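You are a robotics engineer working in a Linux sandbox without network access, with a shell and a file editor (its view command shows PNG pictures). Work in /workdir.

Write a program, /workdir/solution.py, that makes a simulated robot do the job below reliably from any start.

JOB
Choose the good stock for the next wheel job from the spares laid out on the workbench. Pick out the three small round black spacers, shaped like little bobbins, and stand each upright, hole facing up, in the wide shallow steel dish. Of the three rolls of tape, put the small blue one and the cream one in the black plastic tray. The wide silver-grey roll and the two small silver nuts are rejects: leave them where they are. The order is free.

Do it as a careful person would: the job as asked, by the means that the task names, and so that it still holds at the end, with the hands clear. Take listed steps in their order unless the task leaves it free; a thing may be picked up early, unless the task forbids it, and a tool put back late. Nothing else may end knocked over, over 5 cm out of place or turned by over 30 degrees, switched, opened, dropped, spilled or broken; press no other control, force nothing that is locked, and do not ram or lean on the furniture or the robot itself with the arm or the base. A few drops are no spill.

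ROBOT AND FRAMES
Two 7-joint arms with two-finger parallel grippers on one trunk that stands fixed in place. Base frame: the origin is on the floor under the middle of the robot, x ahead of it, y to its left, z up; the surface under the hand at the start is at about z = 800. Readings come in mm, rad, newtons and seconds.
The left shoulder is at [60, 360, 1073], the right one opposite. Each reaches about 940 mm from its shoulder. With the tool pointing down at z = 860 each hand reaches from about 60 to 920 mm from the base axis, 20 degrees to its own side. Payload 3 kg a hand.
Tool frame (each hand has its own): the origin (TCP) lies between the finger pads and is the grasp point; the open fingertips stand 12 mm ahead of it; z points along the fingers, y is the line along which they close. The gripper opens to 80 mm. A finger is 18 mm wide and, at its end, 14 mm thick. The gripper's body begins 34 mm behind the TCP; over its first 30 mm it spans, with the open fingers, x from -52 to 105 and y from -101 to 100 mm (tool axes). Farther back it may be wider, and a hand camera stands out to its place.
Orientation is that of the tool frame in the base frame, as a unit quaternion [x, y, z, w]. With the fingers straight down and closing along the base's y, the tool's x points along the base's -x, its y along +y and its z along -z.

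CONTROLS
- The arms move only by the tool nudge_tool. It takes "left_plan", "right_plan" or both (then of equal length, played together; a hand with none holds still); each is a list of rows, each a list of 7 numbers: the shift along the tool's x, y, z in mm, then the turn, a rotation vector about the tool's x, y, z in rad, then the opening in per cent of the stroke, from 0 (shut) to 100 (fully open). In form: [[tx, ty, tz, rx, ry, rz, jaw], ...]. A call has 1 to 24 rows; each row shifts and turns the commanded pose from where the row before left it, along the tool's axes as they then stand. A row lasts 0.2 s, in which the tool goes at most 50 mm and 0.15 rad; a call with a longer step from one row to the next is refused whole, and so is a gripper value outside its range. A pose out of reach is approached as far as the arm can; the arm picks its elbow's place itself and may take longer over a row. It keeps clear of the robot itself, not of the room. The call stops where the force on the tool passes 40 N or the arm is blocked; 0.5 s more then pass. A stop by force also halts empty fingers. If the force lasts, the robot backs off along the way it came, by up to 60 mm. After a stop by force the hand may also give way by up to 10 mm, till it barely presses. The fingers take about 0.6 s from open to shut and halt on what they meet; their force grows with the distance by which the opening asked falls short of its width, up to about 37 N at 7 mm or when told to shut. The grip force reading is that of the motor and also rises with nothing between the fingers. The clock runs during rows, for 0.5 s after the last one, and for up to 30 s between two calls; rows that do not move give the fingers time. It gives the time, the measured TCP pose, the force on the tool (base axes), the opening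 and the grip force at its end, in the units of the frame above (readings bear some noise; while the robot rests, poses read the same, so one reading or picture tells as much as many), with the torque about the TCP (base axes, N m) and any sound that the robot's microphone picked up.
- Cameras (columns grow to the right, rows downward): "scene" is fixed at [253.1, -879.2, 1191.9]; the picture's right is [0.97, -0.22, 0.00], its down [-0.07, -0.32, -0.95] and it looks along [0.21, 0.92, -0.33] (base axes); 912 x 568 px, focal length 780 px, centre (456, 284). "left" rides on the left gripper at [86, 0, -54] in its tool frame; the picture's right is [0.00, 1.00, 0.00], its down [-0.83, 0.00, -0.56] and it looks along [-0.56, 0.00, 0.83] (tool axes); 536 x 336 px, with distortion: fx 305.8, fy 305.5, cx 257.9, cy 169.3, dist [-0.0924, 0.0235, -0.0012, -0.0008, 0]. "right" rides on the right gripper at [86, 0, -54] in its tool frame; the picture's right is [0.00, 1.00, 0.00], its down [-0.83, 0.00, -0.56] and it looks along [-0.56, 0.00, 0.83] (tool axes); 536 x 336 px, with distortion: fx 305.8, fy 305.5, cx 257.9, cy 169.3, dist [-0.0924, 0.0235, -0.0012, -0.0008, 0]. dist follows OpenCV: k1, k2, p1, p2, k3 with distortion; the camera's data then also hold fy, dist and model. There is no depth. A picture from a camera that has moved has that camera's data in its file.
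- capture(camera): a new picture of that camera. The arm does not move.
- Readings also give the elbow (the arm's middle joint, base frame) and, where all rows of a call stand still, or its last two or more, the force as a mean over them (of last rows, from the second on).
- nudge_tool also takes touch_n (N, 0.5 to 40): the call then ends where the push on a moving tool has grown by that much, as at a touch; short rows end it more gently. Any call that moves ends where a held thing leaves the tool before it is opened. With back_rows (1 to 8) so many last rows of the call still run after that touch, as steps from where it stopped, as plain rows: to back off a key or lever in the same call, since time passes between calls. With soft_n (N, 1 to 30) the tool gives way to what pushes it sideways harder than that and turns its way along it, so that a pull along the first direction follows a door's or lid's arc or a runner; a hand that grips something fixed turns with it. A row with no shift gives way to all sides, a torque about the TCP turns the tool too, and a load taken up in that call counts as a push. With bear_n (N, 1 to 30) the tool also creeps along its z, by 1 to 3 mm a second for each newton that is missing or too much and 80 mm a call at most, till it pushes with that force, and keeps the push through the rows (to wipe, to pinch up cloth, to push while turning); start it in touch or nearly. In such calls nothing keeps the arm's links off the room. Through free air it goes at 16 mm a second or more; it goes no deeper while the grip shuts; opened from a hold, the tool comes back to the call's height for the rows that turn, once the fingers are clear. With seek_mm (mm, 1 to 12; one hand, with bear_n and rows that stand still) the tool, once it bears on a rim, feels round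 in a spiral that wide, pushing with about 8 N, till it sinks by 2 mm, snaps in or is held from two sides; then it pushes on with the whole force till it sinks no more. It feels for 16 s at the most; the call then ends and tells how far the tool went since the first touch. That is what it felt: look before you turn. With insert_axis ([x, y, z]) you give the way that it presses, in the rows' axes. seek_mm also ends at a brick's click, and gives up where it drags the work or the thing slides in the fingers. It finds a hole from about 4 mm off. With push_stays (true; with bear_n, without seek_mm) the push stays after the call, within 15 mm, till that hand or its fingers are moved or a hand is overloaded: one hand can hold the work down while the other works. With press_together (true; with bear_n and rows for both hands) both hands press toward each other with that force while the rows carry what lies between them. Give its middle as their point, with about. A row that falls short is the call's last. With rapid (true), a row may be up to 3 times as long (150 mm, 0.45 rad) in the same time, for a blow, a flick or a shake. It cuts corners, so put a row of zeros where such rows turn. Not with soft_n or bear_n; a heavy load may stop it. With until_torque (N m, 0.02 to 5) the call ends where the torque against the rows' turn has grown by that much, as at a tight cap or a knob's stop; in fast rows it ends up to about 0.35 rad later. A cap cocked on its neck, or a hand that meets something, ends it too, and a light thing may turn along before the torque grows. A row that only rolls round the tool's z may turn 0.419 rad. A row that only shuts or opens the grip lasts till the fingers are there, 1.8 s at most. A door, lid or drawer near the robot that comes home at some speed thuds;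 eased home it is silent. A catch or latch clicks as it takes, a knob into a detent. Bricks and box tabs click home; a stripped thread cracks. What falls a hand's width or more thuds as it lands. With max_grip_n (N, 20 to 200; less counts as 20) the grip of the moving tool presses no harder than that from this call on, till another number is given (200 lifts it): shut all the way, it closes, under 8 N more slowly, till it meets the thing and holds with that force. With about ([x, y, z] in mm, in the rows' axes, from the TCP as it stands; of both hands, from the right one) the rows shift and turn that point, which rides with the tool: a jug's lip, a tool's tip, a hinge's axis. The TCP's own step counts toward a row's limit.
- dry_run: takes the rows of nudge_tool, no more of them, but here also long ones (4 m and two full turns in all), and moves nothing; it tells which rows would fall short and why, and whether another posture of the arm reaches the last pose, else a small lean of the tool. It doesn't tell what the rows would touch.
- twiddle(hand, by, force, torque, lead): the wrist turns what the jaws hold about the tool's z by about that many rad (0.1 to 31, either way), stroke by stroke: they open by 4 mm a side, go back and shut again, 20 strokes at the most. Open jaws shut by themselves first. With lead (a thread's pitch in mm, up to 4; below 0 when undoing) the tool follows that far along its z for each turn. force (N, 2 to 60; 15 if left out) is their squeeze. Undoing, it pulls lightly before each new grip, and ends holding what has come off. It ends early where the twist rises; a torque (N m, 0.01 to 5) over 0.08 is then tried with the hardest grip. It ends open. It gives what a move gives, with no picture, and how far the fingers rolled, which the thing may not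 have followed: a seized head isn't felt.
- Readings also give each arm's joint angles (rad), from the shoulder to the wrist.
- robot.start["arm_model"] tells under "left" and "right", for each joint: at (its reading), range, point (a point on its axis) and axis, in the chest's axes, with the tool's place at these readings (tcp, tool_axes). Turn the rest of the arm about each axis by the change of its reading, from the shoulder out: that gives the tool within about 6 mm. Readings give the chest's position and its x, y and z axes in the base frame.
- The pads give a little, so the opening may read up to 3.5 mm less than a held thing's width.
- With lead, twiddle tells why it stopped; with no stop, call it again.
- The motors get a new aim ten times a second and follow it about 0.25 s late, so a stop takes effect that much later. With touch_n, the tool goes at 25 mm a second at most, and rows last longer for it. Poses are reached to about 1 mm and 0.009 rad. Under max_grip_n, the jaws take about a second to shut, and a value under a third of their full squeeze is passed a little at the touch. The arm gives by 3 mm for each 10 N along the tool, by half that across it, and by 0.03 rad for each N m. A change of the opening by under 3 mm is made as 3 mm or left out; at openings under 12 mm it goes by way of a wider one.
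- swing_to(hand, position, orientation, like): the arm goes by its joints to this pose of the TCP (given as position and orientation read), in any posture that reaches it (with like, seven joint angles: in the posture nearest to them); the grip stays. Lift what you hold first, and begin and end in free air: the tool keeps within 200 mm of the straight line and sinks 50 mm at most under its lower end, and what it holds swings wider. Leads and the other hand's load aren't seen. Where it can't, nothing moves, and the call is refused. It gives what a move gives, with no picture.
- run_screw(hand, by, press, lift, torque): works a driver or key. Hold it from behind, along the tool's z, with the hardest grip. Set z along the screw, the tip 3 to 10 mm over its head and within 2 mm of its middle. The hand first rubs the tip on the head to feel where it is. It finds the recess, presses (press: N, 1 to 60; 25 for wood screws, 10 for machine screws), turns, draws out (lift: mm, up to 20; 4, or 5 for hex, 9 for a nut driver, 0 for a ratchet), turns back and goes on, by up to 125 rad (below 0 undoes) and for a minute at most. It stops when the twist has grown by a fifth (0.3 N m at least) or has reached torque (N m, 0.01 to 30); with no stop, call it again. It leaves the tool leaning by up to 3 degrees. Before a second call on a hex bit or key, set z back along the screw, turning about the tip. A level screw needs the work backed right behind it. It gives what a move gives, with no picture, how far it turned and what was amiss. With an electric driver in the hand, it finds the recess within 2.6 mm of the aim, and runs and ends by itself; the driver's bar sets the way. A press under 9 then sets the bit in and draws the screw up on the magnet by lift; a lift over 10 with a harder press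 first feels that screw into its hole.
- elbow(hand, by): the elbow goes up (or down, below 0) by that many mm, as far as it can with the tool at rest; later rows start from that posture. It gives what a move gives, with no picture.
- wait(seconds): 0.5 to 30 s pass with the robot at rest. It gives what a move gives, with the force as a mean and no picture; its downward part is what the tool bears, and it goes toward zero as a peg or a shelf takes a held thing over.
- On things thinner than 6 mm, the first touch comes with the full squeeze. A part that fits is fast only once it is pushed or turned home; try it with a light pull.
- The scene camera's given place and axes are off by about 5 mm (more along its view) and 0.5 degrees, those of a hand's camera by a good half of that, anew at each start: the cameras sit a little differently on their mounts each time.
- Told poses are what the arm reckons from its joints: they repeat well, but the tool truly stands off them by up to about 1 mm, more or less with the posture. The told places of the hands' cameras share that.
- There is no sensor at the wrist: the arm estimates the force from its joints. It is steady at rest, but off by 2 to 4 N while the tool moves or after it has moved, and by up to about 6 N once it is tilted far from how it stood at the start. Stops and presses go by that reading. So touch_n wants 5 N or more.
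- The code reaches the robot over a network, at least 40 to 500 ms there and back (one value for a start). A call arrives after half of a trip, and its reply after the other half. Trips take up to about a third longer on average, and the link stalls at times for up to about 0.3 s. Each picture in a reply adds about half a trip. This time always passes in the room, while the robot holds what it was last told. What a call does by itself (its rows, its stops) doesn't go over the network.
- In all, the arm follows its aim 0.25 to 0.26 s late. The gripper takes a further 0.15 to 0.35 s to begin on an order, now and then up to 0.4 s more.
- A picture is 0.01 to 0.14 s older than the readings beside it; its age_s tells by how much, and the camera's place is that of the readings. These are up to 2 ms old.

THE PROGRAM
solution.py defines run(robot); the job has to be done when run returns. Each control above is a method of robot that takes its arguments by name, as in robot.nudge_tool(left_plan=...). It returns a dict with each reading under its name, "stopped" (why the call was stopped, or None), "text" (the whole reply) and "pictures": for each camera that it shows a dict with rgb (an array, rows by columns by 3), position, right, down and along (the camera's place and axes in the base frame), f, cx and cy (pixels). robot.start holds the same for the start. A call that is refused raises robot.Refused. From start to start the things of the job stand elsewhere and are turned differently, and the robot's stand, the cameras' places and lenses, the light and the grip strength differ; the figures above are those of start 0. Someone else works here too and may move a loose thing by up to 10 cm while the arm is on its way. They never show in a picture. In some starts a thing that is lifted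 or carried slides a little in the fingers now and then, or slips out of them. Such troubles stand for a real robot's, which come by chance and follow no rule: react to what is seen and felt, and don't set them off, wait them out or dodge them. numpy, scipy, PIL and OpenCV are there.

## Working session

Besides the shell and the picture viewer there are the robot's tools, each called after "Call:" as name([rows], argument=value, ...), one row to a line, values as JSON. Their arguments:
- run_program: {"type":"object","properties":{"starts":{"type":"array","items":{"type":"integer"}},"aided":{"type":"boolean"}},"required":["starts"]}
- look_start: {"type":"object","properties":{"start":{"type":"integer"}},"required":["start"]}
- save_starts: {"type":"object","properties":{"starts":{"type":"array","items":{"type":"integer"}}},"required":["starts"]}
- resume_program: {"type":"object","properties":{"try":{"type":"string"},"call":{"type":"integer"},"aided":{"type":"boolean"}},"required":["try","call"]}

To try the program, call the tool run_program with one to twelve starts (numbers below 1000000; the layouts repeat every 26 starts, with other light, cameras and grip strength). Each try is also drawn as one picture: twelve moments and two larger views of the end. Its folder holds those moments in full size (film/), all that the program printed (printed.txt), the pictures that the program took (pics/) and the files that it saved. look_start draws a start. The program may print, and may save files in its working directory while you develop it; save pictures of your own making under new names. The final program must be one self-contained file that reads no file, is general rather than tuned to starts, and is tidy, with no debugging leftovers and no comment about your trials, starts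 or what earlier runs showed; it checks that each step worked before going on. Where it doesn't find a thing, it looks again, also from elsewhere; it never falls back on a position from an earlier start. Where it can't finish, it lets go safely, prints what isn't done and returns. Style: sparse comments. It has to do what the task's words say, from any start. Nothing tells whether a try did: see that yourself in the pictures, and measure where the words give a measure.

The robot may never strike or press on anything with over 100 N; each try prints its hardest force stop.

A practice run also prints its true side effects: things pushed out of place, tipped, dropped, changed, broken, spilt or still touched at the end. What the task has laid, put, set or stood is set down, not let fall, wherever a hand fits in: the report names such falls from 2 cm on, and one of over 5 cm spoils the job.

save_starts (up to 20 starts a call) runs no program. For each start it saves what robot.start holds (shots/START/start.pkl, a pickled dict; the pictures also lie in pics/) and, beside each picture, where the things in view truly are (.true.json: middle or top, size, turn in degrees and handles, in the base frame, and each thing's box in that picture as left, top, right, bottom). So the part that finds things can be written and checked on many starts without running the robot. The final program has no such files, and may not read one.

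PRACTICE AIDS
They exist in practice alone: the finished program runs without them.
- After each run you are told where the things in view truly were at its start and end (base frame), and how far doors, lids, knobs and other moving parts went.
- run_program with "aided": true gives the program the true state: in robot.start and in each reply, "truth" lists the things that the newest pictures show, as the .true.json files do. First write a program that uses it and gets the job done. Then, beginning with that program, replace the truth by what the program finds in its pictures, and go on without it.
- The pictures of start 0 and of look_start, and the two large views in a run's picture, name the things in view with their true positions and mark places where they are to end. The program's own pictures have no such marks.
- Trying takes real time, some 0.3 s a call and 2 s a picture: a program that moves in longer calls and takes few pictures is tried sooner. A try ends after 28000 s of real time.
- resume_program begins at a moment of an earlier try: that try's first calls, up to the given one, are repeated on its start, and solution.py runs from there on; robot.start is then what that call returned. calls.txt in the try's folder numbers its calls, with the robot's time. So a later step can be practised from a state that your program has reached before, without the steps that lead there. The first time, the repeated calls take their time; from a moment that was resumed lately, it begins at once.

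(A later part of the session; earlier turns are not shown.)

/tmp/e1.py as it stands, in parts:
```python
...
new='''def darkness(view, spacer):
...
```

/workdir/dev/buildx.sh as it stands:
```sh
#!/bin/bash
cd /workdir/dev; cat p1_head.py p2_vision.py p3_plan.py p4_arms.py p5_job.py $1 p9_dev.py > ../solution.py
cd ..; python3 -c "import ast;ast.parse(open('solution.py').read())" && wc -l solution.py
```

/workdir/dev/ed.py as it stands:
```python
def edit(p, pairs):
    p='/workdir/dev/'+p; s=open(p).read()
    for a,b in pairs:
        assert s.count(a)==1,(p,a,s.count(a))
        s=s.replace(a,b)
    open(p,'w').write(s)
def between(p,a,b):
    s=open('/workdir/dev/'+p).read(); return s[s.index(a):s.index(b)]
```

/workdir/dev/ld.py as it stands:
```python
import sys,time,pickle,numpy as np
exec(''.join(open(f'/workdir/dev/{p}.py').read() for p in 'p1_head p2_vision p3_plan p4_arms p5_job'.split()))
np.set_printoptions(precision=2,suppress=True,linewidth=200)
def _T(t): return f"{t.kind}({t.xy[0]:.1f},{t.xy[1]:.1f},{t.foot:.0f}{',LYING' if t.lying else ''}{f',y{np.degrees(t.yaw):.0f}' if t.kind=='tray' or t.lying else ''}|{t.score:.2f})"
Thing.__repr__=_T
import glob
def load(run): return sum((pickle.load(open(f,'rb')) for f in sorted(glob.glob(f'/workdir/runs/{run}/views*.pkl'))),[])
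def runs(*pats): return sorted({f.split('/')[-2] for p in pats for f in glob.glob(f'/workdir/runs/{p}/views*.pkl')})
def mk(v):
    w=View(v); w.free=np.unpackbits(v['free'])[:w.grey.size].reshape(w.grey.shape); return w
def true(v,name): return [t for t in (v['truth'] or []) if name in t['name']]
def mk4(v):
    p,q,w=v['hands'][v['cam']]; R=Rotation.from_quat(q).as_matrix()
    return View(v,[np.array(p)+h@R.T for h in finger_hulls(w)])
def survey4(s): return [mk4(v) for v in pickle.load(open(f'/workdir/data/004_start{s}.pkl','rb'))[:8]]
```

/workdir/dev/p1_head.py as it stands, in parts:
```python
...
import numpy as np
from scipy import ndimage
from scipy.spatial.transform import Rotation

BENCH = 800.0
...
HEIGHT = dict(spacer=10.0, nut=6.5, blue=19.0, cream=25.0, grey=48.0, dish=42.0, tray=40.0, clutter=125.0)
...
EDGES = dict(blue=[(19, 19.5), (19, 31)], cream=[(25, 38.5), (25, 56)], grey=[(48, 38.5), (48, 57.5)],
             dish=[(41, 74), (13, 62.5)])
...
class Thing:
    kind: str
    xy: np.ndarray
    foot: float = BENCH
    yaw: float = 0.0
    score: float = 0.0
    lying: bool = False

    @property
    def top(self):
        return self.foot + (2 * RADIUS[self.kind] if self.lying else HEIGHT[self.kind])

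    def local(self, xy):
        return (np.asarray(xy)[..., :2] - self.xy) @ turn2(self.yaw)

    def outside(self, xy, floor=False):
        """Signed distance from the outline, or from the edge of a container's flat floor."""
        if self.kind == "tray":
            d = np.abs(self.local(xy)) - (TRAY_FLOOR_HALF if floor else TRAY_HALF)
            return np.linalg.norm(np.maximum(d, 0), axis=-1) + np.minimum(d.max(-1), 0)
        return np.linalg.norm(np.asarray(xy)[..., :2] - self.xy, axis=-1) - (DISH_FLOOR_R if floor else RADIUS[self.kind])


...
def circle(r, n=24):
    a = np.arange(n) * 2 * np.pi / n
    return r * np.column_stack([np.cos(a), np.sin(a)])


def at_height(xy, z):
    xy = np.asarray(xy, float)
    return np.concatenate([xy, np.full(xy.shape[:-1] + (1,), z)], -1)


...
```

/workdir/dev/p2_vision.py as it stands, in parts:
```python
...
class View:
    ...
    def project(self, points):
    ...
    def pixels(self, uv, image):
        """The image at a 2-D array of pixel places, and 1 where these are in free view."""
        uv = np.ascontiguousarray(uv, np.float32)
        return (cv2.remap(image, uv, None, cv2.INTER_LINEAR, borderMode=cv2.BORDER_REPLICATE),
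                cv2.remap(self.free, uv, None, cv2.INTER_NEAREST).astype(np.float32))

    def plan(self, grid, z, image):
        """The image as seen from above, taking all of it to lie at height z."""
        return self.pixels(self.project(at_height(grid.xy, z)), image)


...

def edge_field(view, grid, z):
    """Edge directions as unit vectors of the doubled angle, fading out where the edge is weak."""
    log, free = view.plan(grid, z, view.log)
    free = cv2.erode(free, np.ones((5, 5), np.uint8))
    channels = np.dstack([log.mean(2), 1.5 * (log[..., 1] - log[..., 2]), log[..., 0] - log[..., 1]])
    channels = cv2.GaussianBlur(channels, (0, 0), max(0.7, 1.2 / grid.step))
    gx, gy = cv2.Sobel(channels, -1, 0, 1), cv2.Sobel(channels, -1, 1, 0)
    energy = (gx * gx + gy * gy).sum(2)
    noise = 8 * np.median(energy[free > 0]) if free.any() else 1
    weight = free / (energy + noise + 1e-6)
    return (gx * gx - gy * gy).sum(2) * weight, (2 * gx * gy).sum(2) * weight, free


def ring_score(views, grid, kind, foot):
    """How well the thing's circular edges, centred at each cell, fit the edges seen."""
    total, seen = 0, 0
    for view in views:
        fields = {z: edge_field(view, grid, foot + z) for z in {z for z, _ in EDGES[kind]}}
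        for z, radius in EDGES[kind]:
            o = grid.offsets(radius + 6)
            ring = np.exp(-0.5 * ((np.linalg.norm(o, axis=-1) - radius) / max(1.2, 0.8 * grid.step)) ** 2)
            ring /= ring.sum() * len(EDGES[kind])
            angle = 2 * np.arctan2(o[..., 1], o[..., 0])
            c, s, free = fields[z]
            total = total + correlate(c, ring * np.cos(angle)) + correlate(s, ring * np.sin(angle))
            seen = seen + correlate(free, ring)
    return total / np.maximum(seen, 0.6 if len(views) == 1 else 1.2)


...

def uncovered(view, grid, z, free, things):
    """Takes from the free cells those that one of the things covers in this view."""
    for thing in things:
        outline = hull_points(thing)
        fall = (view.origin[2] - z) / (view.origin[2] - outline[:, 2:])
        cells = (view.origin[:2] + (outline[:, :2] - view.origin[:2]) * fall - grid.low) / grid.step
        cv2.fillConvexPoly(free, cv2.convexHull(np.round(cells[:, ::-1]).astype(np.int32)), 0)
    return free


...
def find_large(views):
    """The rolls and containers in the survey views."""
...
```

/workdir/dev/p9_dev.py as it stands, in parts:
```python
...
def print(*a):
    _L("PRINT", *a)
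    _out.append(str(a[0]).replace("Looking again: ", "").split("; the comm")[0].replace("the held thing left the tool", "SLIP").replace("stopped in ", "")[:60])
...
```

Call:
run_program(starts=[0,2,3,4,8,10], aided=true)

```text
start 0: the program ran to its end; ended at 569 s after 295 calls; force stops 0; side effects: none; picture: runs/013_start0/film.png
truly, at the start (base frame, mm): hub spacer middle [339.0, 227.0, 805.0], turned -152.0 degrees; dish top [517.0, -343.0, 814.0], turned -75.0 degrees; hub spacer middle [542.0, -36.0, 805.0], turned -107.0 degrees; hub spacer middle [398.0, -112.0, 805.0], turned -127.0 degrees; insulating tape middle [557.0, 55.0, 809.0], turned 65.0 degrees; tray top [809.0, 244.0, 804.0], turned 167.0 degrees; masking tape middle [428.0, 289.0, 812.0], turned -170.0 degrees; duct tape middle [415.0, 128.0, 824.0], turned 104.0 degrees; spare eight mm nut middle [598.0, 319.0, 803.0], turned 116.0 degrees; spare eight mm nut middle [509.0, -83.0, 803.0], turned -176.0 degrees; parts dish middle [517.0, -343.0, 821.0], turned -75.0 degrees; parts tray middle [809.0, 244.0, 820.0], turned 167.0 degrees
truly, at the end (base frame, mm): hub spacer middle [339.0, 227.0, 805.0], turned -152.0 degrees; dish top [517.0, -343.0, 814.0], turned -75.0 degrees; hub spacer middle [542.0, -36.0, 805.0], turned -107.0 degrees; hub spacer middle [398.0, -112.0, 805.0], turned -127.0 degrees; insulating tape middle [812.0, 229.0, 813.0], turned 94.0 degrees; tray top [809.0, 244.0, 804.0], turned 167.0 degrees; masking tape middle [686.0, 259.0, 852.0], turned -166.0 degrees; duct tape middle [415.0, 128.0, 824.0], turned 104.0 degrees; spare eight mm nut middle [598.0, 319.0, 803.0], turned 116.0 degrees; spare eight mm nut middle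 [509.0, -83.0, 803.0], turned -176.0 degrees; parts dish middle [517.0, -343.0, 821.0], turned -75.0 degrees
truly, parts that move: degreaser spray trigger turns from 0 (shut) to 20 (open) degrees: -0 at the start, -0 to -0 on the way, -0 at the end
x the fingers missed the blue tape / DROPPED cream 3 / no way to take the cream tape / no way to take the cream tape / no way to take the cream tape / no way to take the cream tape / no way to take the cream tape / no way to take the cream tape / no way to take the cream tape / no way to take the cream tape / Not done: 1 cream tape not in place in the tray

start 2: the program ran to its end; ended at 755 s after 353 calls; force stops 0; side effects: none; picture: runs/013_start2/film.png
truly, at the start (base frame, mm): hub spacer middle [513.0, 87.0, 805.0], turned 48.0 degrees; dish top [899.0, -432.0, 814.0], turned 104.0 degrees; hub spacer middle [641.0, -152.0, 805.0], turned 156.0 degrees; hub spacer middle [768.0, -122.0, 805.0], turned 17.0 degrees; insulating tape middle [594.0, -251.0, 809.0], turned 152.0 degrees; tray top [783.0, 314.0, 804.0], turned -33.0 degrees; masking tape middle [405.0, 74.0, 812.0], turned 49.0 degrees; duct tape middle [534.0, -74.0, 824.0], turned 103.0 degrees; spare eight mm nut middle [684.0, -52.0, 803.0], turned 62.0 degrees; spare eight mm nut middle [912.0, -58.0, 803.0], turned 107.0 degrees; parts tray middle [783.0, 314.0, 820.0], turned -33.0 degrees
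truly, at the end (base frame, mm): hub spacer middle [513.0, 87.0, 805.0], turned 48.0 degrees; dish top [899.0, -432.0, 814.0], turned 104.0 degrees; hub spacer middle [641.0, -152.0, 805.0], turned 156.0 degrees; hub spacer middle [768.0, -122.0, 805.0], turned 17.0 degrees; insulating tape middle [728.0, 170.0, 849.0], turned -175.0 degrees; tray top [783.0, 314.0, 804.0], turned -33.0 degrees; masking tape middle [633.0, 219.0, 852.0], turned 74.0 degrees; duct tape middle [534.0, -74.0, 824.0], turned 103.0 degrees; spare eight mm nut middle [684.0, -52.0, 803.0], turned 62.0 degrees; spare eight mm nut middle [912.0, -58.0, 803.0], turned 107.0 degrees
DROPPED blue -12 / DROPPED cream 0 / no way to take the cream tape / no way to take the cream tape / no way to take the cream tape / no way to take the cream tape / no way to take the cream tape / no way to take the cream tape / no way to take the cream tape / no way to take the cream tape / Not done: 1 blue tape not in place in the tray / Not done: 1 cream tape not in place in the tray

start 3: the program ran to its end; ended at 638 s after 338 calls; force stops 0; side effects: none; picture: runs/013_start3/film.png
truly, at the start (base frame, mm): hub spacer middle [443.0, 445.0, 805.0], turned -2.0 degrees; hub spacer middle [577.0, 249.0, 805.0], turned 129.0 degrees; hub spacer middle [586.0, -1.0, 805.0], turned -12.0 degrees; insulating tape middle [461.0, -123.0, 809.0], turned -89.0 degrees; tray top [840.0, 288.0, 804.0], turned 159.0 degrees; masking tape middle [466.0, 274.0, 812.0], turned 162.0 degrees; duct tape middle [456.0, 58.0, 824.0], turned 95.0 degrees; spare eight mm nut middle [571.0, 376.0, 803.0], turned 31.0 degrees; spare eight mm nut middle [495.0, -39.0, 803.0], turned -141.0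 degrees; wooden chock middle [717.0, -399.0, 838.0], turned -94.0 degrees
truly, at the end (base frame, mm): hub spacer middle [443.0, 445.0, 805.0], turned -2.0 degrees; dish top [468.0, -396.0, 814.0], turned -156.0 degrees; hub spacer middle [577.0, 249.0, 805.0], turned 129.0 degrees; hub spacer middle [586.0, -1.0, 805.0], turned -12.0 degrees; insulating tape middle [815.0, 222.0, 813.0], turned -49.0 degrees; tray top [840.0, 288.0, 804.0], turned 159.0 degrees; masking tape middle [678.0, 291.0, 840.0], turned 165.0 degrees; duct tape middle [456.0, 58.0, 824.0], turned 95.0 degrees; spare eight mm nut middle [571.0, 376.0, 803.0], turned 31.0 degrees; spare eight mm nut middle [495.0, -39.0, 803.0], turned -141.0 degrees; parts dish middle [468.0, -396.0, 821.0], turned -156.0 degrees
truly, parts that move: freehub body turns from 0 (shut) to 360 (open) degrees: 0 at the start, 0 to 0 on the way, 0 at the end
x row 15 (left hand): SLIP / DROPPED cream 14 / no cream tape where one was expected / no cream tape where one was expected / no cream tape where one was expected / no cream tape where one was expected / no cream tape where one was expected / no cream tape where one was expected / no cream tape where one was expected / no cream tape where one was expected / Not done: 1 cream tape not in place in the tray

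start 4: the program ran to its end; ended at 690 s after 334 calls; force stops 0; side effects: insulating tape tipped; picture: runs/013_start4/film.png
truly, at the start (base frame, mm): hub spacer middle [502.0, 85.0, 805.0], turned -61.0 degrees; dish top [858.0, -218.0, 814.0], turned -124.0 degrees; hub spacer middle [481.0, 118.0, 805.0], turned -1.0 degrees; hub spacer middle [759.0, -46.0, 805.0], turned 57.0 degrees; insulating tape middle [538.0, -82.0, 809.0], turned 117.0 degrees; tray top [644.0, 421.0, 804.0], turned 0.0 degrees; masking tape middle [282.0, 151.0, 812.0], turned -39.0 degrees; duct tape middle [400.0, 17.0, 824.0], turned -77.0 degrees; spare eight mm nut middle [566.0, 173.0, 803.0], turned -82.0 degrees; spare eight mm nut middle [441.0, 148.0, 803.0], turned 58.0 degrees; parts tray middle [644.0, 421.0, 820.0], turned 0.0 degrees; parts dish middle [858.0, -218.0, 821.0], turned -124.0 degrees
truly, at the end (base frame, mm): hub spacer middle [502.0, 85.0, 805.0], turned -61.0 degrees; dish top [858.0, -218.0, 814.0], turned -124.0 degrees; hub spacer middle [481.0, 118.0, 805.0], turned -1.0 degrees; hub spacer middle [759.0, -46.0, 805.0], turned 57.0 degrees; insulating tape middle [609.0, 304.0, 835.0], turned 153.0 degrees; tray top [644.0, 421.0, 804.0], turned 0.0 degrees; masking tape middle [488.0, 316.0, 839.0], turned 9.0 degrees; duct tape middle [400.0, 17.0, 824.0], turned -77.0 degrees; spare eight mm nut middle [566.0, 173.0, 803.0], turned -82.0 degrees; spare eight mm nut middle [441.0, 148.0, 803.0], turned 58.0 degrees
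truly, parts that move: degreaser spray trigger turns from 0 (shut) to 20 (open) degrees: -0 at the start, -0 to -0 on the way, -0 at the end
DROPPED blue -12 / DROPPED cream 14 / no cream tape where one was expected / no cream tape where one was expected / no cream tape where one was expected / no cream tape where one was expected / no cream tape where one was expected / no cream tape where one was expected / no cream tape where one was expected / no cream tape where one was expected / Not done: 1 cream tape not in place in the tray

start 8: the program ran to its end; ended at 306 s after 149 calls; force stops 0; side effects: none; picture: runs/013_start8/film.png
truly, at the start (base frame, mm): hub spacer middle [654.0, -140.0, 805.0], turned -4.0 degrees; dish top [874.0, -589.0, 814.0], turned 51.0 degrees; hub spacer middle [463.0, 41.0, 805.0], turned 104.0 degrees; hub spacer middle [703.0, -193.0, 805.0], turned 134.0 degrees; insulating tape middle [511.0, -265.0, 809.0], turned -28.0 degrees; tray top [809.0, 94.0, 804.0], turned 151.0 degrees; masking tape middle [307.0, 2.0, 812.0], turned -144.0 degrees; duct tape middle [560.0, -95.0, 824.0], turned -49.0 degrees; spare eight mm nut middle [478.0, -136.0, 803.0], turned -68.0 degrees; spare eight mm nut middle [580.0, -349.0, 803.0], turned 33.0 degrees
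truly, at the end (base frame, mm): hub spacer middle [654.0, -140.0, 805.0], turned -4.0 degrees; dish top [874.0, -589.0, 814.0], turned 51.0 degrees; hub spacer middle [463.0, 41.0, 805.0], turned 104.0 degrees; hub spacer middle [703.0, -193.0, 805.0], turned 134.0 degrees; insulating tape middle [730.0, 32.0, 813.0], turned 7.0 degrees; tray top [809.0, 94.0, 804.0], turned 151.0 degrees; masking tape middle [801.0, 128.0, 816.0], turned -125.0 degrees; duct tape middle [560.0, -95.0, 824.0], turned -49.0 degrees; spare eight mm nut middle [478.0, -136.0, 803.0], turned -68.0 degrees; spare eight mm nut middle [580.0, -349.0, 803.0], turned 33.0 degrees
truly, parts that move: degreaser spray trigger turns from 0 (shut) to 20 (open) degrees: -0 at the start, -0 to -0 on the way, -0 at the end
x row 7 (right hand): SLIP / x row 5 (left hand): SLIP / Done.

start 10: the program ran to its end; ended at 683 s after 365 calls; force stops 0; side effects: insulating tape tipped; picture: runs/013_start10/film.png
truly, at the start (base frame, mm): hub spacer middle [612.0, 91.0, 805.0], turned -48.0 degrees; dish top [737.0, -233.0, 814.0], turned 125.0 degrees; hub spacer middle [393.0, 185.0, 805.0], turned -36.0 degrees; hub spacer middle [600.0, -144.0, 805.0], turned -51.0 degrees; insulating tape middle [546.0, -100.0, 809.0], turned 134.0 degrees; tray top [715.0, 303.0, 804.0], turned 129.0 degrees; masking tape middle [307.0, 70.0, 812.0], turned 34.0 degrees; duct tape middle [442.0, -38.0, 824.0], turned -51.0 degrees; spare eight mm nut middle [405.0, 83.0, 803.0], turned 7.0 degrees; spare eight mm nut middle [593.0, -50.0, 803.0], turned 164.0 degrees; parts dish middle [737.0, -233.0, 821.0], turned 125.0 degrees; parts tray middle [715.0, 303.0, 820.0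], turned 129.0 degrees
truly, at the end (base frame, mm): hub spacer middle [616.0, 94.0, 805.0], turned -46.0 degrees; dish top [737.0, -233.0, 814.0], turned 125.0 degrees; hub spacer middle [393.0, 185.0, 805.0], turned -36.0 degrees; hub spacer middle [600.0, -144.0, 805.0], turned -51.0 degrees; insulating tape middle [810.0, 332.0, 813.0], turned 128.0 degrees; tray top [715.0, 303.0, 804.0], turned 129.0 degrees; masking tape middle [536.0, 202.0, 837.0], turned 65.0 degrees; duct tape middle [442.0, -38.0, 824.0], turned -51.0 degrees; spare eight mm nut middle [405.0, 83.0, 803.0], turned 7.0 degrees; spare eight mm nut middle [593.0, -50.0, 803.0], turned 164.0 degrees
DROPPED blue 11 / row 5 (left hand): SLIP / DROPPED cream 23 / no cream tape where one was expected / no cream tape where one was expected / no cream tape where one was expected / no cream tape where one was expected / no cream tape where one was expected / no cream tape where one was expected / no cream tape where one was expected / no cream tape where one was expected / Not done: 1 cream tape not in place in the tray
```

```bash
cd /workdir && for s in 0 2 3 4 8 10; do echo == $s; grep -E "TRUE (insul|mask)|DROPPED|left the tool|missed" runs/013_start$s/log.txt | cut -c1-150; done; grep -B8 "missed" runs/013_start0/log.txt | cut -c1-160; python3 - <<'E'
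from PIL import Image
import glob
ims=[Image.open(sorted(glob.glob(f'/workdir/runs/013_start{s}/film/*.png'))[-1]) for s in (0,2,3,4)]
print(ims[0].size)
w,h=ims[0].size
o=Image.new('RGB',(2*w,2*h))
for i,m in enumerate(ims): o.paste(m,(i%2*w,i//2*h))
o.save('/tmp/o.png')
E
```

```text
== 0
   TRUE insulating tape (557.0, 55.0, 809.0) 0
   TRUE masking tape (428.0, 289.0, 812.0) 0
PRINT x the fingers missed the blue tape
   TRUE insulating tape (476.0, 51.0, 809.0) 0
   TRUE insulating tape (812.0, 229.0, 813.0) 0
PRINT DROPPED cream 3
   TRUE masking tape (686.0, 259.0, 852.0) 0
== 2
   TRUE insulating tape (594.0, -251.0, 809.0) 0
   TRUE masking tape (405.0, 74.0, 812.0) 0
PRINT DROPPED blue -12
   TRUE insulating tape (728.0, 170.0, 849.0) 0
PRINT DROPPED cream 0
   TRUE masking tape (633.0, 219.0, 852.0) 0
== 3
   TRUE insulating tape (461.0, -123.0, 809.0) 0
   TRUE masking tape (466.0, 274.0, 812.0) 0
  #26 t48.2 l n22 [714.5, 70.8, 867.4] w0.0 F[-0.7, -0.3, 0.6] Q[ 0.1  0.8  0.3  1.5 -0.3  0.9  0.2]  stopped in row 15 (left hand): the held thing le
PRINT x stopped in row 15 (left hand): the held thing left the tool; the commanded pose is now the measured one
   TRUE insulating tape (694.0, 18.0, 809.0) 0
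   TRUE insulating tape (815.0, 222.0, 813.0) 0
PRINT DROPPED cream 14
   TRUE masking tape (678.0, 291.0, 840.0) 32
== 4
   TRUE insulating tape (538.0, -82.0, 809.0) 0
   TRUE masking tape (282.0, 151.0, 812.0) 0
PRINT DROPPED blue -12
   TRUE insulating tape (609.0, 304.0, 835.0) 90
PRINT DROPPED cream 14
   TRUE masking tape (488.0, 316.0, 839.0) 30
== 8
   TRUE insulating tape (511.0, -265.0, 809.0) 0
   TRUE masking tape (307.0, 2.0, 812.0) 0
  #24 t46.5 r n17 [615.1, -207.1, 868.4] w0.0 F[0.8, -0.2, 1.0] Q[ 0.1  0.4  0.1  2.1 -0.1  0.6  0. ]  stopped in row 7 (right hand): the held thing l
PRINT x stopped in row 7 (right hand): the held thing left the tool; the commanded pose is now the measured one
   TRUE insulating tape (550.0, -245.0, 809.0) 0
   TRUE insulating tape (730.0, 32.0, 813.0) 0
  #88 t175.0 l n5 [265.8, -17.1, 872.1] w0.0 F[-0.1, -0.5, -0.8] Q[ 0.5  0.1  0.5  2.5 -0.1  0.7  0. ]  stopped in row 5 (left hand): the held thing l
PRINT x stopped in row 5 (left hand): the held thing left the tool; the commanded pose is now the measured one
   TRUE masking tape (297.0, 3.0, 812.0) 0
   TRUE masking tape (801.0, 128.0, 816.0) 0
== 10
   TRUE insulating tape (546.0, -100.0, 809.0) 0
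   TRUE masking tape (307.0, 70.0, 812.0) 0
PRINT DROPPED blue 11
   TRUE insulating tape (583.0, 74.0, 815.0) 169
  #53 t95.0 l n5 [585.0, 75.2, 868.5] w51.9 F[-0.5, 0.2, -0.7] Q[ 0.2  0.5  0.4  2.  -0.2  0.7  0.2]  stopped in row 5 (left hand): the held thing lef
PRINT Looking again: stopped in row 5 (left hand): the held thing left the tool; the commanded pose is now the measured one
   TRUE insulating tape (585.0, 79.0, 815.0) 169
   TRUE insulating tape (810.0, 332.0, 813.0) 180
PRINT DROPPED cream 23
   TRUE masking tape (536.0, 202.0, 837.0) 27
  #17 t30.7 r n14 [310.9, -500.4, 1180.1] w0.0 F[0.1, -1.9, 1.7] Q[-0.1 -0.9 -0.2  2.5 -0.2  1.5  0.2]  
  #18 t35.8 l n22 [588.3, 39.8, 924.1] w80.0 F[-0.3, 1.6, 0.9] Q[ 0.3  0.5  0.3  1.7 -0.2  1.2  0.1]  
LOOK blue(555.7,57.9,800|0.86) -> blue(559.6,54.2,800|0.99)
  #20 t37.8 l n5 [559.6, 54.0, 875.2] w80.0 F[1.5, 2.1, 0.0] Q[ 0.2  0.4  0.3  2.1 -0.2  0.7  0.2]  
  #21 t40.5 l n6 [560.0, 54.5, 823.7] w80.0 F[-0.8, 1.1, 1.2] Q[ 0.2  0.5  0.3  2.1 -0.3  0.6  0.2] 8 
  #22 t41.8 l n3 [558.8, 53.9, 815.1] w80.0 F[0.1, 1.7, 0.3] Q[ 0.3  0.5  0.3  2.1 -0.3  0.6  0.2] 8 
  #23 t43.3 l n1 [558.9, 54.0, 815.1] w0.0 F[0.1, 1.6, 0.3] Q[ 0.3  0.5  0.3  2.1 -0.3  0.6  0.2]  
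  #24 t44.8 l n1 [558.9, 54.0, 815.1] w80.0 F[0.1, 1.7, 0.3] Q[ 0.3  0.5  0.3  2.1 -0.3  0.6  0.2]  
PRINT x the fingers missed the blue tape
(640, 400)
```

View /tmp/o.png

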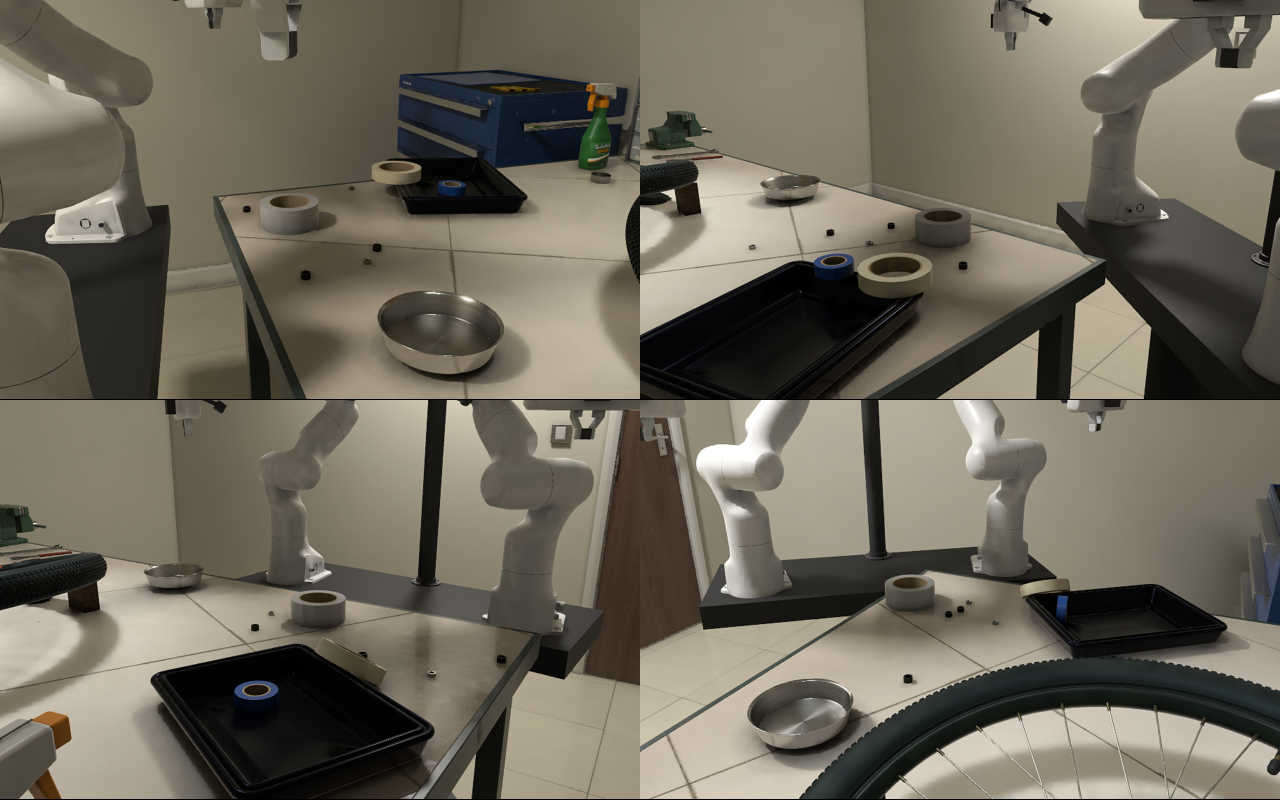

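```bash
cd /workdir && python3 -c "import scipy;print(scipy.__version__)"; python3 - <<'E'
exec(open('/workdir/dev/ed.py').read())
edit('p1_head.py',[('from scipy import ndimage\n','from scipy import ndimage, optimize\n'),
('''    lying: bool = False
''','''    lying: bool = False
    lean: float = 0.0
''')])
edit('p2_vision.py',[
('''def edge_field(view, grid, z):
    """Edge directions as unit vectors of the doubled angle, fading out where the edge is weak."""
    log, free = view.plan(grid, z, view.log)
''','''def edge_field(log, free, blur):
    """Edge directions as unit vectors of the doubled angle, fading out where the edge is weak."""
'''),
('max(0.7, 1.2 / grid.step))\n    gx','blur)\n    gx'),
('''        fields = {z: edge_field(view, grid, foot + z) for z in {z for z, _ in EDGES[kind]}}
''','''        fields = {z: edge_field(*view.plan(grid, foot + z, view.log), max(0.7, 1.2 / grid.step))
                  for z in {z for z, _ in EDGES[kind]}}
'''),
('''def uncovered(''','''def fit_roll(views, kind, near):
    """The roll about there, at any height and lean: one that slipped may have come down on a rim."""
    fields = [np.dstack(edge_field(view.log, view.free, 1)[:2]) for view in views]
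    rings = np.stack([circle(radius, 32) for _, radius in EDGES[kind]])

    def misfit(poses):
        middles, axes = poses[:3].T, Rotation.from_rotvec(at_height(poses[3:].T, 0)).as_matrix()
        edges = middles[:, None, None] + np.einsum("pij,rkj->prki", axes[..., :2], rings)
        total, seen = 0, 0
        for view, field in zip(views, fields):
            sight = view.origin - middles
            facing = (sight * axes[..., 2]).sum(1, keepdims=True) / np.linalg.norm(sight, axis=1, keepdims=True)
            uv = view.project(edges + (np.sign(facing) * HEIGHT[kind] / 2 * axes[..., 2])[:, None, None])
            way = (np.roll(uv, 1, 2) - np.roll(uv, -1, 2)).reshape(len(uv), -1, 2)
            angle = 2 * np.arctan2(-way[..., 1], way[..., 0])
            value, free = view.pixels(uv.reshape(way.shape), field)
            free *= np.minimum(2 * np.abs(facing), 1)
            total = total + (free * (value[..., 0] * np.cos(angle) + value[..., 1] * np.sin(angle))).mean(1)
            seen = seen + free.mean(1)
        return -total / np.maximum(seen, 1.5)

    bounds = [*zip(near - 50, near + 50), (BENCH + 5, BENCH + 65), (-1.6, 1.6), (-1.6, 1.6)]
    best = optimize.differential_evolution(misfit, bounds, popsize=40, maxiter=150, seed=0, polish=False,
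                                           vectorized=True, updating="deferred")
    z, a, b = best.x[2:]
    return Thing(kind, best.x[:2], z - HEIGHT[kind] / 2, np.arctan2(-a, b), -best.fun, lean=np.hypot(a, b))


def uncovered('''),
])
E
cat > dev/evr.py <<'E'
exec(open('/workdir/dev/ld.py').read())
from multiprocessing import Pool
cv2.setNumThreads(1)
def surveys(run,most=3):
    V=[v for v in load(run) if v['tag']=='survey']; seen={}
    for i in range(0,len(V)-7,8):
        for kind,name in (('blue','insulating'),('cream','masking')):
            t=true(V[i+7],name)
            if not t: continue
            t=t[0]; key=(kind,tuple(t['centre']))
            seen[key]=seen.get(key,0)+1
            perched=5<t['tilt']<175 or t['centre'][2]>820
            if seen[key]<=(most if perched else 1) and (perched or i): yield V[i:i+8],kind,t
def one(run):
    out=[];rng=np.random.default_rng(1)
    for V,kind,t in surveys(run):
        views=[mk(v) for v in V]; c=np.array(t['centre'])
        t0=time.process_time(); r=fit_roll(views,kind,c[:2]+rng.uniform(-25,25,2)); t0=time.process_time()-t0
        flat=[x for x in find_large(views) if x.kind==kind]
        out.append(f"{run} {kind} {c} tilt{t['tilt']} -> err{np.r_[r.xy,r.foot+HEIGHT[kind]/2]-c} lean{np.degrees(r.lean):.0f} yaw{np.degrees(r.yaw):.0f} s{r.score:.2f} {t0:.1f}s flat{flat}")
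    return '\n'.join(out)
with Pool(2) as P:
    for r in P.imap(one,runs(*sys.argv[1:])): print(r)
E
time python3 dev/evr.py '013*'
```

```text
1.16.1
013_start0 blue [476.  51. 809.] tilt0 -> err[-0.41  2.36 -0.53] lean7 yaw-66 s0.89 0.4s flat[blue(476.0,52.7,800|0.86)]
013_start0 blue [812. 229. 813.] tilt0 -> err[-2.13  2.27  4.65] lean1 yaw-94 s0.93 0.3s flat[blue(815.0,232.0,804|0.83)]
013_start0 cream [686. 259. 852.] tilt0 -> err[1.27 1.01 1.6 ] lean3 yaw102 s0.71 0.3s flat[cream(695.6,262.6,800|0.32)]
013_start0 cream [686. 259. 852.] tilt0 -> err[1.4  0.93 1.02] lean6 yaw117 s0.71 0.4s flat[cream(695.4,262.5,800|0.32)]
013_start0 cream [686. 259. 852.] tilt0 -> err[1.31 0.87 1.43] lean5 yaw115 s0.71 0.4s flat[cream(695.4,263.7,800|0.31)]
013_start10 blue [583.  74. 815.] tilt169 -> err[ 3.18  1.15 -6.56] lean12 yaw-139 s0.89 0.3s flat[blue(584.7,74.2,800|0.85)]
013_start10 blue [585.  79. 815.] tilt169 -> err[ 3.34  0.92 -6.83] lean13 yaw-151 s0.89 0.3s flat[blue(586.7,78.9,800|0.85)]
013_start10 blue [810. 332. 813.] tilt180 -> err[ 6.47  3.8  -7.55] lean3 yaw140 s0.91 0.3s flat[blue(813.7,334.8,804|0.91)]
013_start10 cream [536. 202. 837.] tilt27 -> err[ 4.53  1.23 -5.53] lean29 yaw-144 s0.74 0.4s flat[cream(536.7,204.6,800|0.56)]
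013_start10 cream [536. 202. 837.] tilt27 -> err[ 4.03  1.56 -6.47] lean29 yaw-144 s0.75 0.4s flat[cream(536.9,204.5,800|0.56)]
013_start10 cream [536. 202. 837.] tilt27 -> err[ 4.43  1.63 -6.19] lean29 yaw-144 s0.74 0.3s flat[cream(536.8,205.0,800|0.56)]
013_start2 blue [728. 170. 849.] tilt0 -> err[-1.06  0.14 -2.11] lean2 yaw-126 s0.90 0.3s flat[]
013_start2 blue [728. 170. 849.] tilt0 -> err[-0.65  0.9  -2.05] lean2 yaw-71 s0.90 0.3s flat[]
013_start2 blue [728. 170. 849.] tilt0 -> err[-2.33  0.12  0.61] lean3 yaw1 s0.89 0.4s flat[]
013_start2 cream [633. 219. 852.] tilt0 -> err[-2.03 -0.13 -0.95] lean1 yaw-142 s0.83 0.4s flat[cream(635.7,228.1,800|0.42)]
013_start2 cream [633. 219. 852.] tilt0 -> err[-1.51  0.1  -1.64] lean1 yaw-132 s0.82 0.4s flat[cream(637.2,229.2,800|0.41)]
013_start2 cream [633. 219. 852.] tilt0 -> err[-2.19 -0.13 -0.81] lean1 yaw-109 s0.82 0.4s flat[cream(636.6,229.9,800|0.42)]
013_start3 blue [694.  18. 809.] tilt0 -> err[-1.29  0.34  1.08] lean4 yaw-147 s0.90 0.3s flat[blue(692.4,17.7,800|0.86)]
013_start3 blue [815. 222. 813.] tilt0 -> err[-2.11 -0.24  2.22] lean2 yaw-165 s0.96 0.3s flat[blue(816.4,222.6,804|0.88)]
013_start3 cream [678. 291. 840.] tilt32 -> err[-1.75  0.32  0.44] lean33 yaw159 s0.86 0.4s flat[cream(678.0,293.1,800|0.43)]
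013_start3 cream [678. 291. 840.] tilt32 -> err[-1.71  0.09  0.79] lean34 yaw159 s0.85 0.4s flat[cream(678.0,292.6,800|0.43)]
013_start3 cream [678. 291. 840.] tilt32 -> err[-1.81 -0.07  1.85] lean33 yaw160 s0.85 0.4s flat[cream(677.9,292.1,800|0.43)]
013_start4 blue [609. 304. 835.] tilt90 -> err[-3.92 -0.76 -2.23] lean90 yaw-116 s0.82 0.3s flat[blue(606.1,306.8,804|0.44)]
013_start4 blue [609. 304. 835.] tilt90 -> err[-4.25 -0.25 -4.27] lean90 yaw-117 s0.82 0.4s flat[blue(606.3,307.8,804|0.44)]
013_start4 cream [488. 316. 839.] tilt30 -> err[-4.38 -0.54 -2.79] lean30 yaw-178 s0.85 0.3s flat[cream(482.8,316.6,800|0.55)]
013_start4 blue [609. 304. 835.] tilt90 -> err[-4.19 -0.41 -2.69] lean90 yaw-117 s0.84 0.4s flat[blue(606.0,307.2,804|0.46)]
013_start4 cream [488. 316. 839.] tilt30 -> err[-4.3  -0.54 -3.33] lean29 yaw-180 s0.86 0.3s flat[cream(482.7,316.4,800|0.56)]
013_start4 cream [488. 316. 839.] tilt30 -> err[-3.63 -0.05 -2.96] lean28 yaw-178 s0.86 0.3s flat[cream(482.8,317.0,800|0.56)]
013_start8 blue [ 550. -245.  809.] tilt0 -> err[-1.38  1.74  2.92] lean2 yaw96 s0.95 0.3s flat[blue(549.2,-243.4,800|0.92)]
013_start8 blue [730.  32. 813.] tilt0 -> err[-1.63  3.96  3.83] lean3 yaw-106 s0.95 0.3s flat[blue(731.3,32.5,804|0.86)]
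013_start8 cream [297.   3. 812.] tilt0 -> err[-0.17  1.79  2.96] lean1 yaw-161 s0.86 0.4s flat[cream(296.0,4.8,800|0.80)]
013_start8 cream [801. 128. 816.] tilt0 -> err[-2.12  2.    2.67] lean1 yaw-69 s0.97 0.3s flat[cream(803.4,129.0,804|0.85)]
real	0m58.580s
user	1m44.796s
sys	0m4.757s
```

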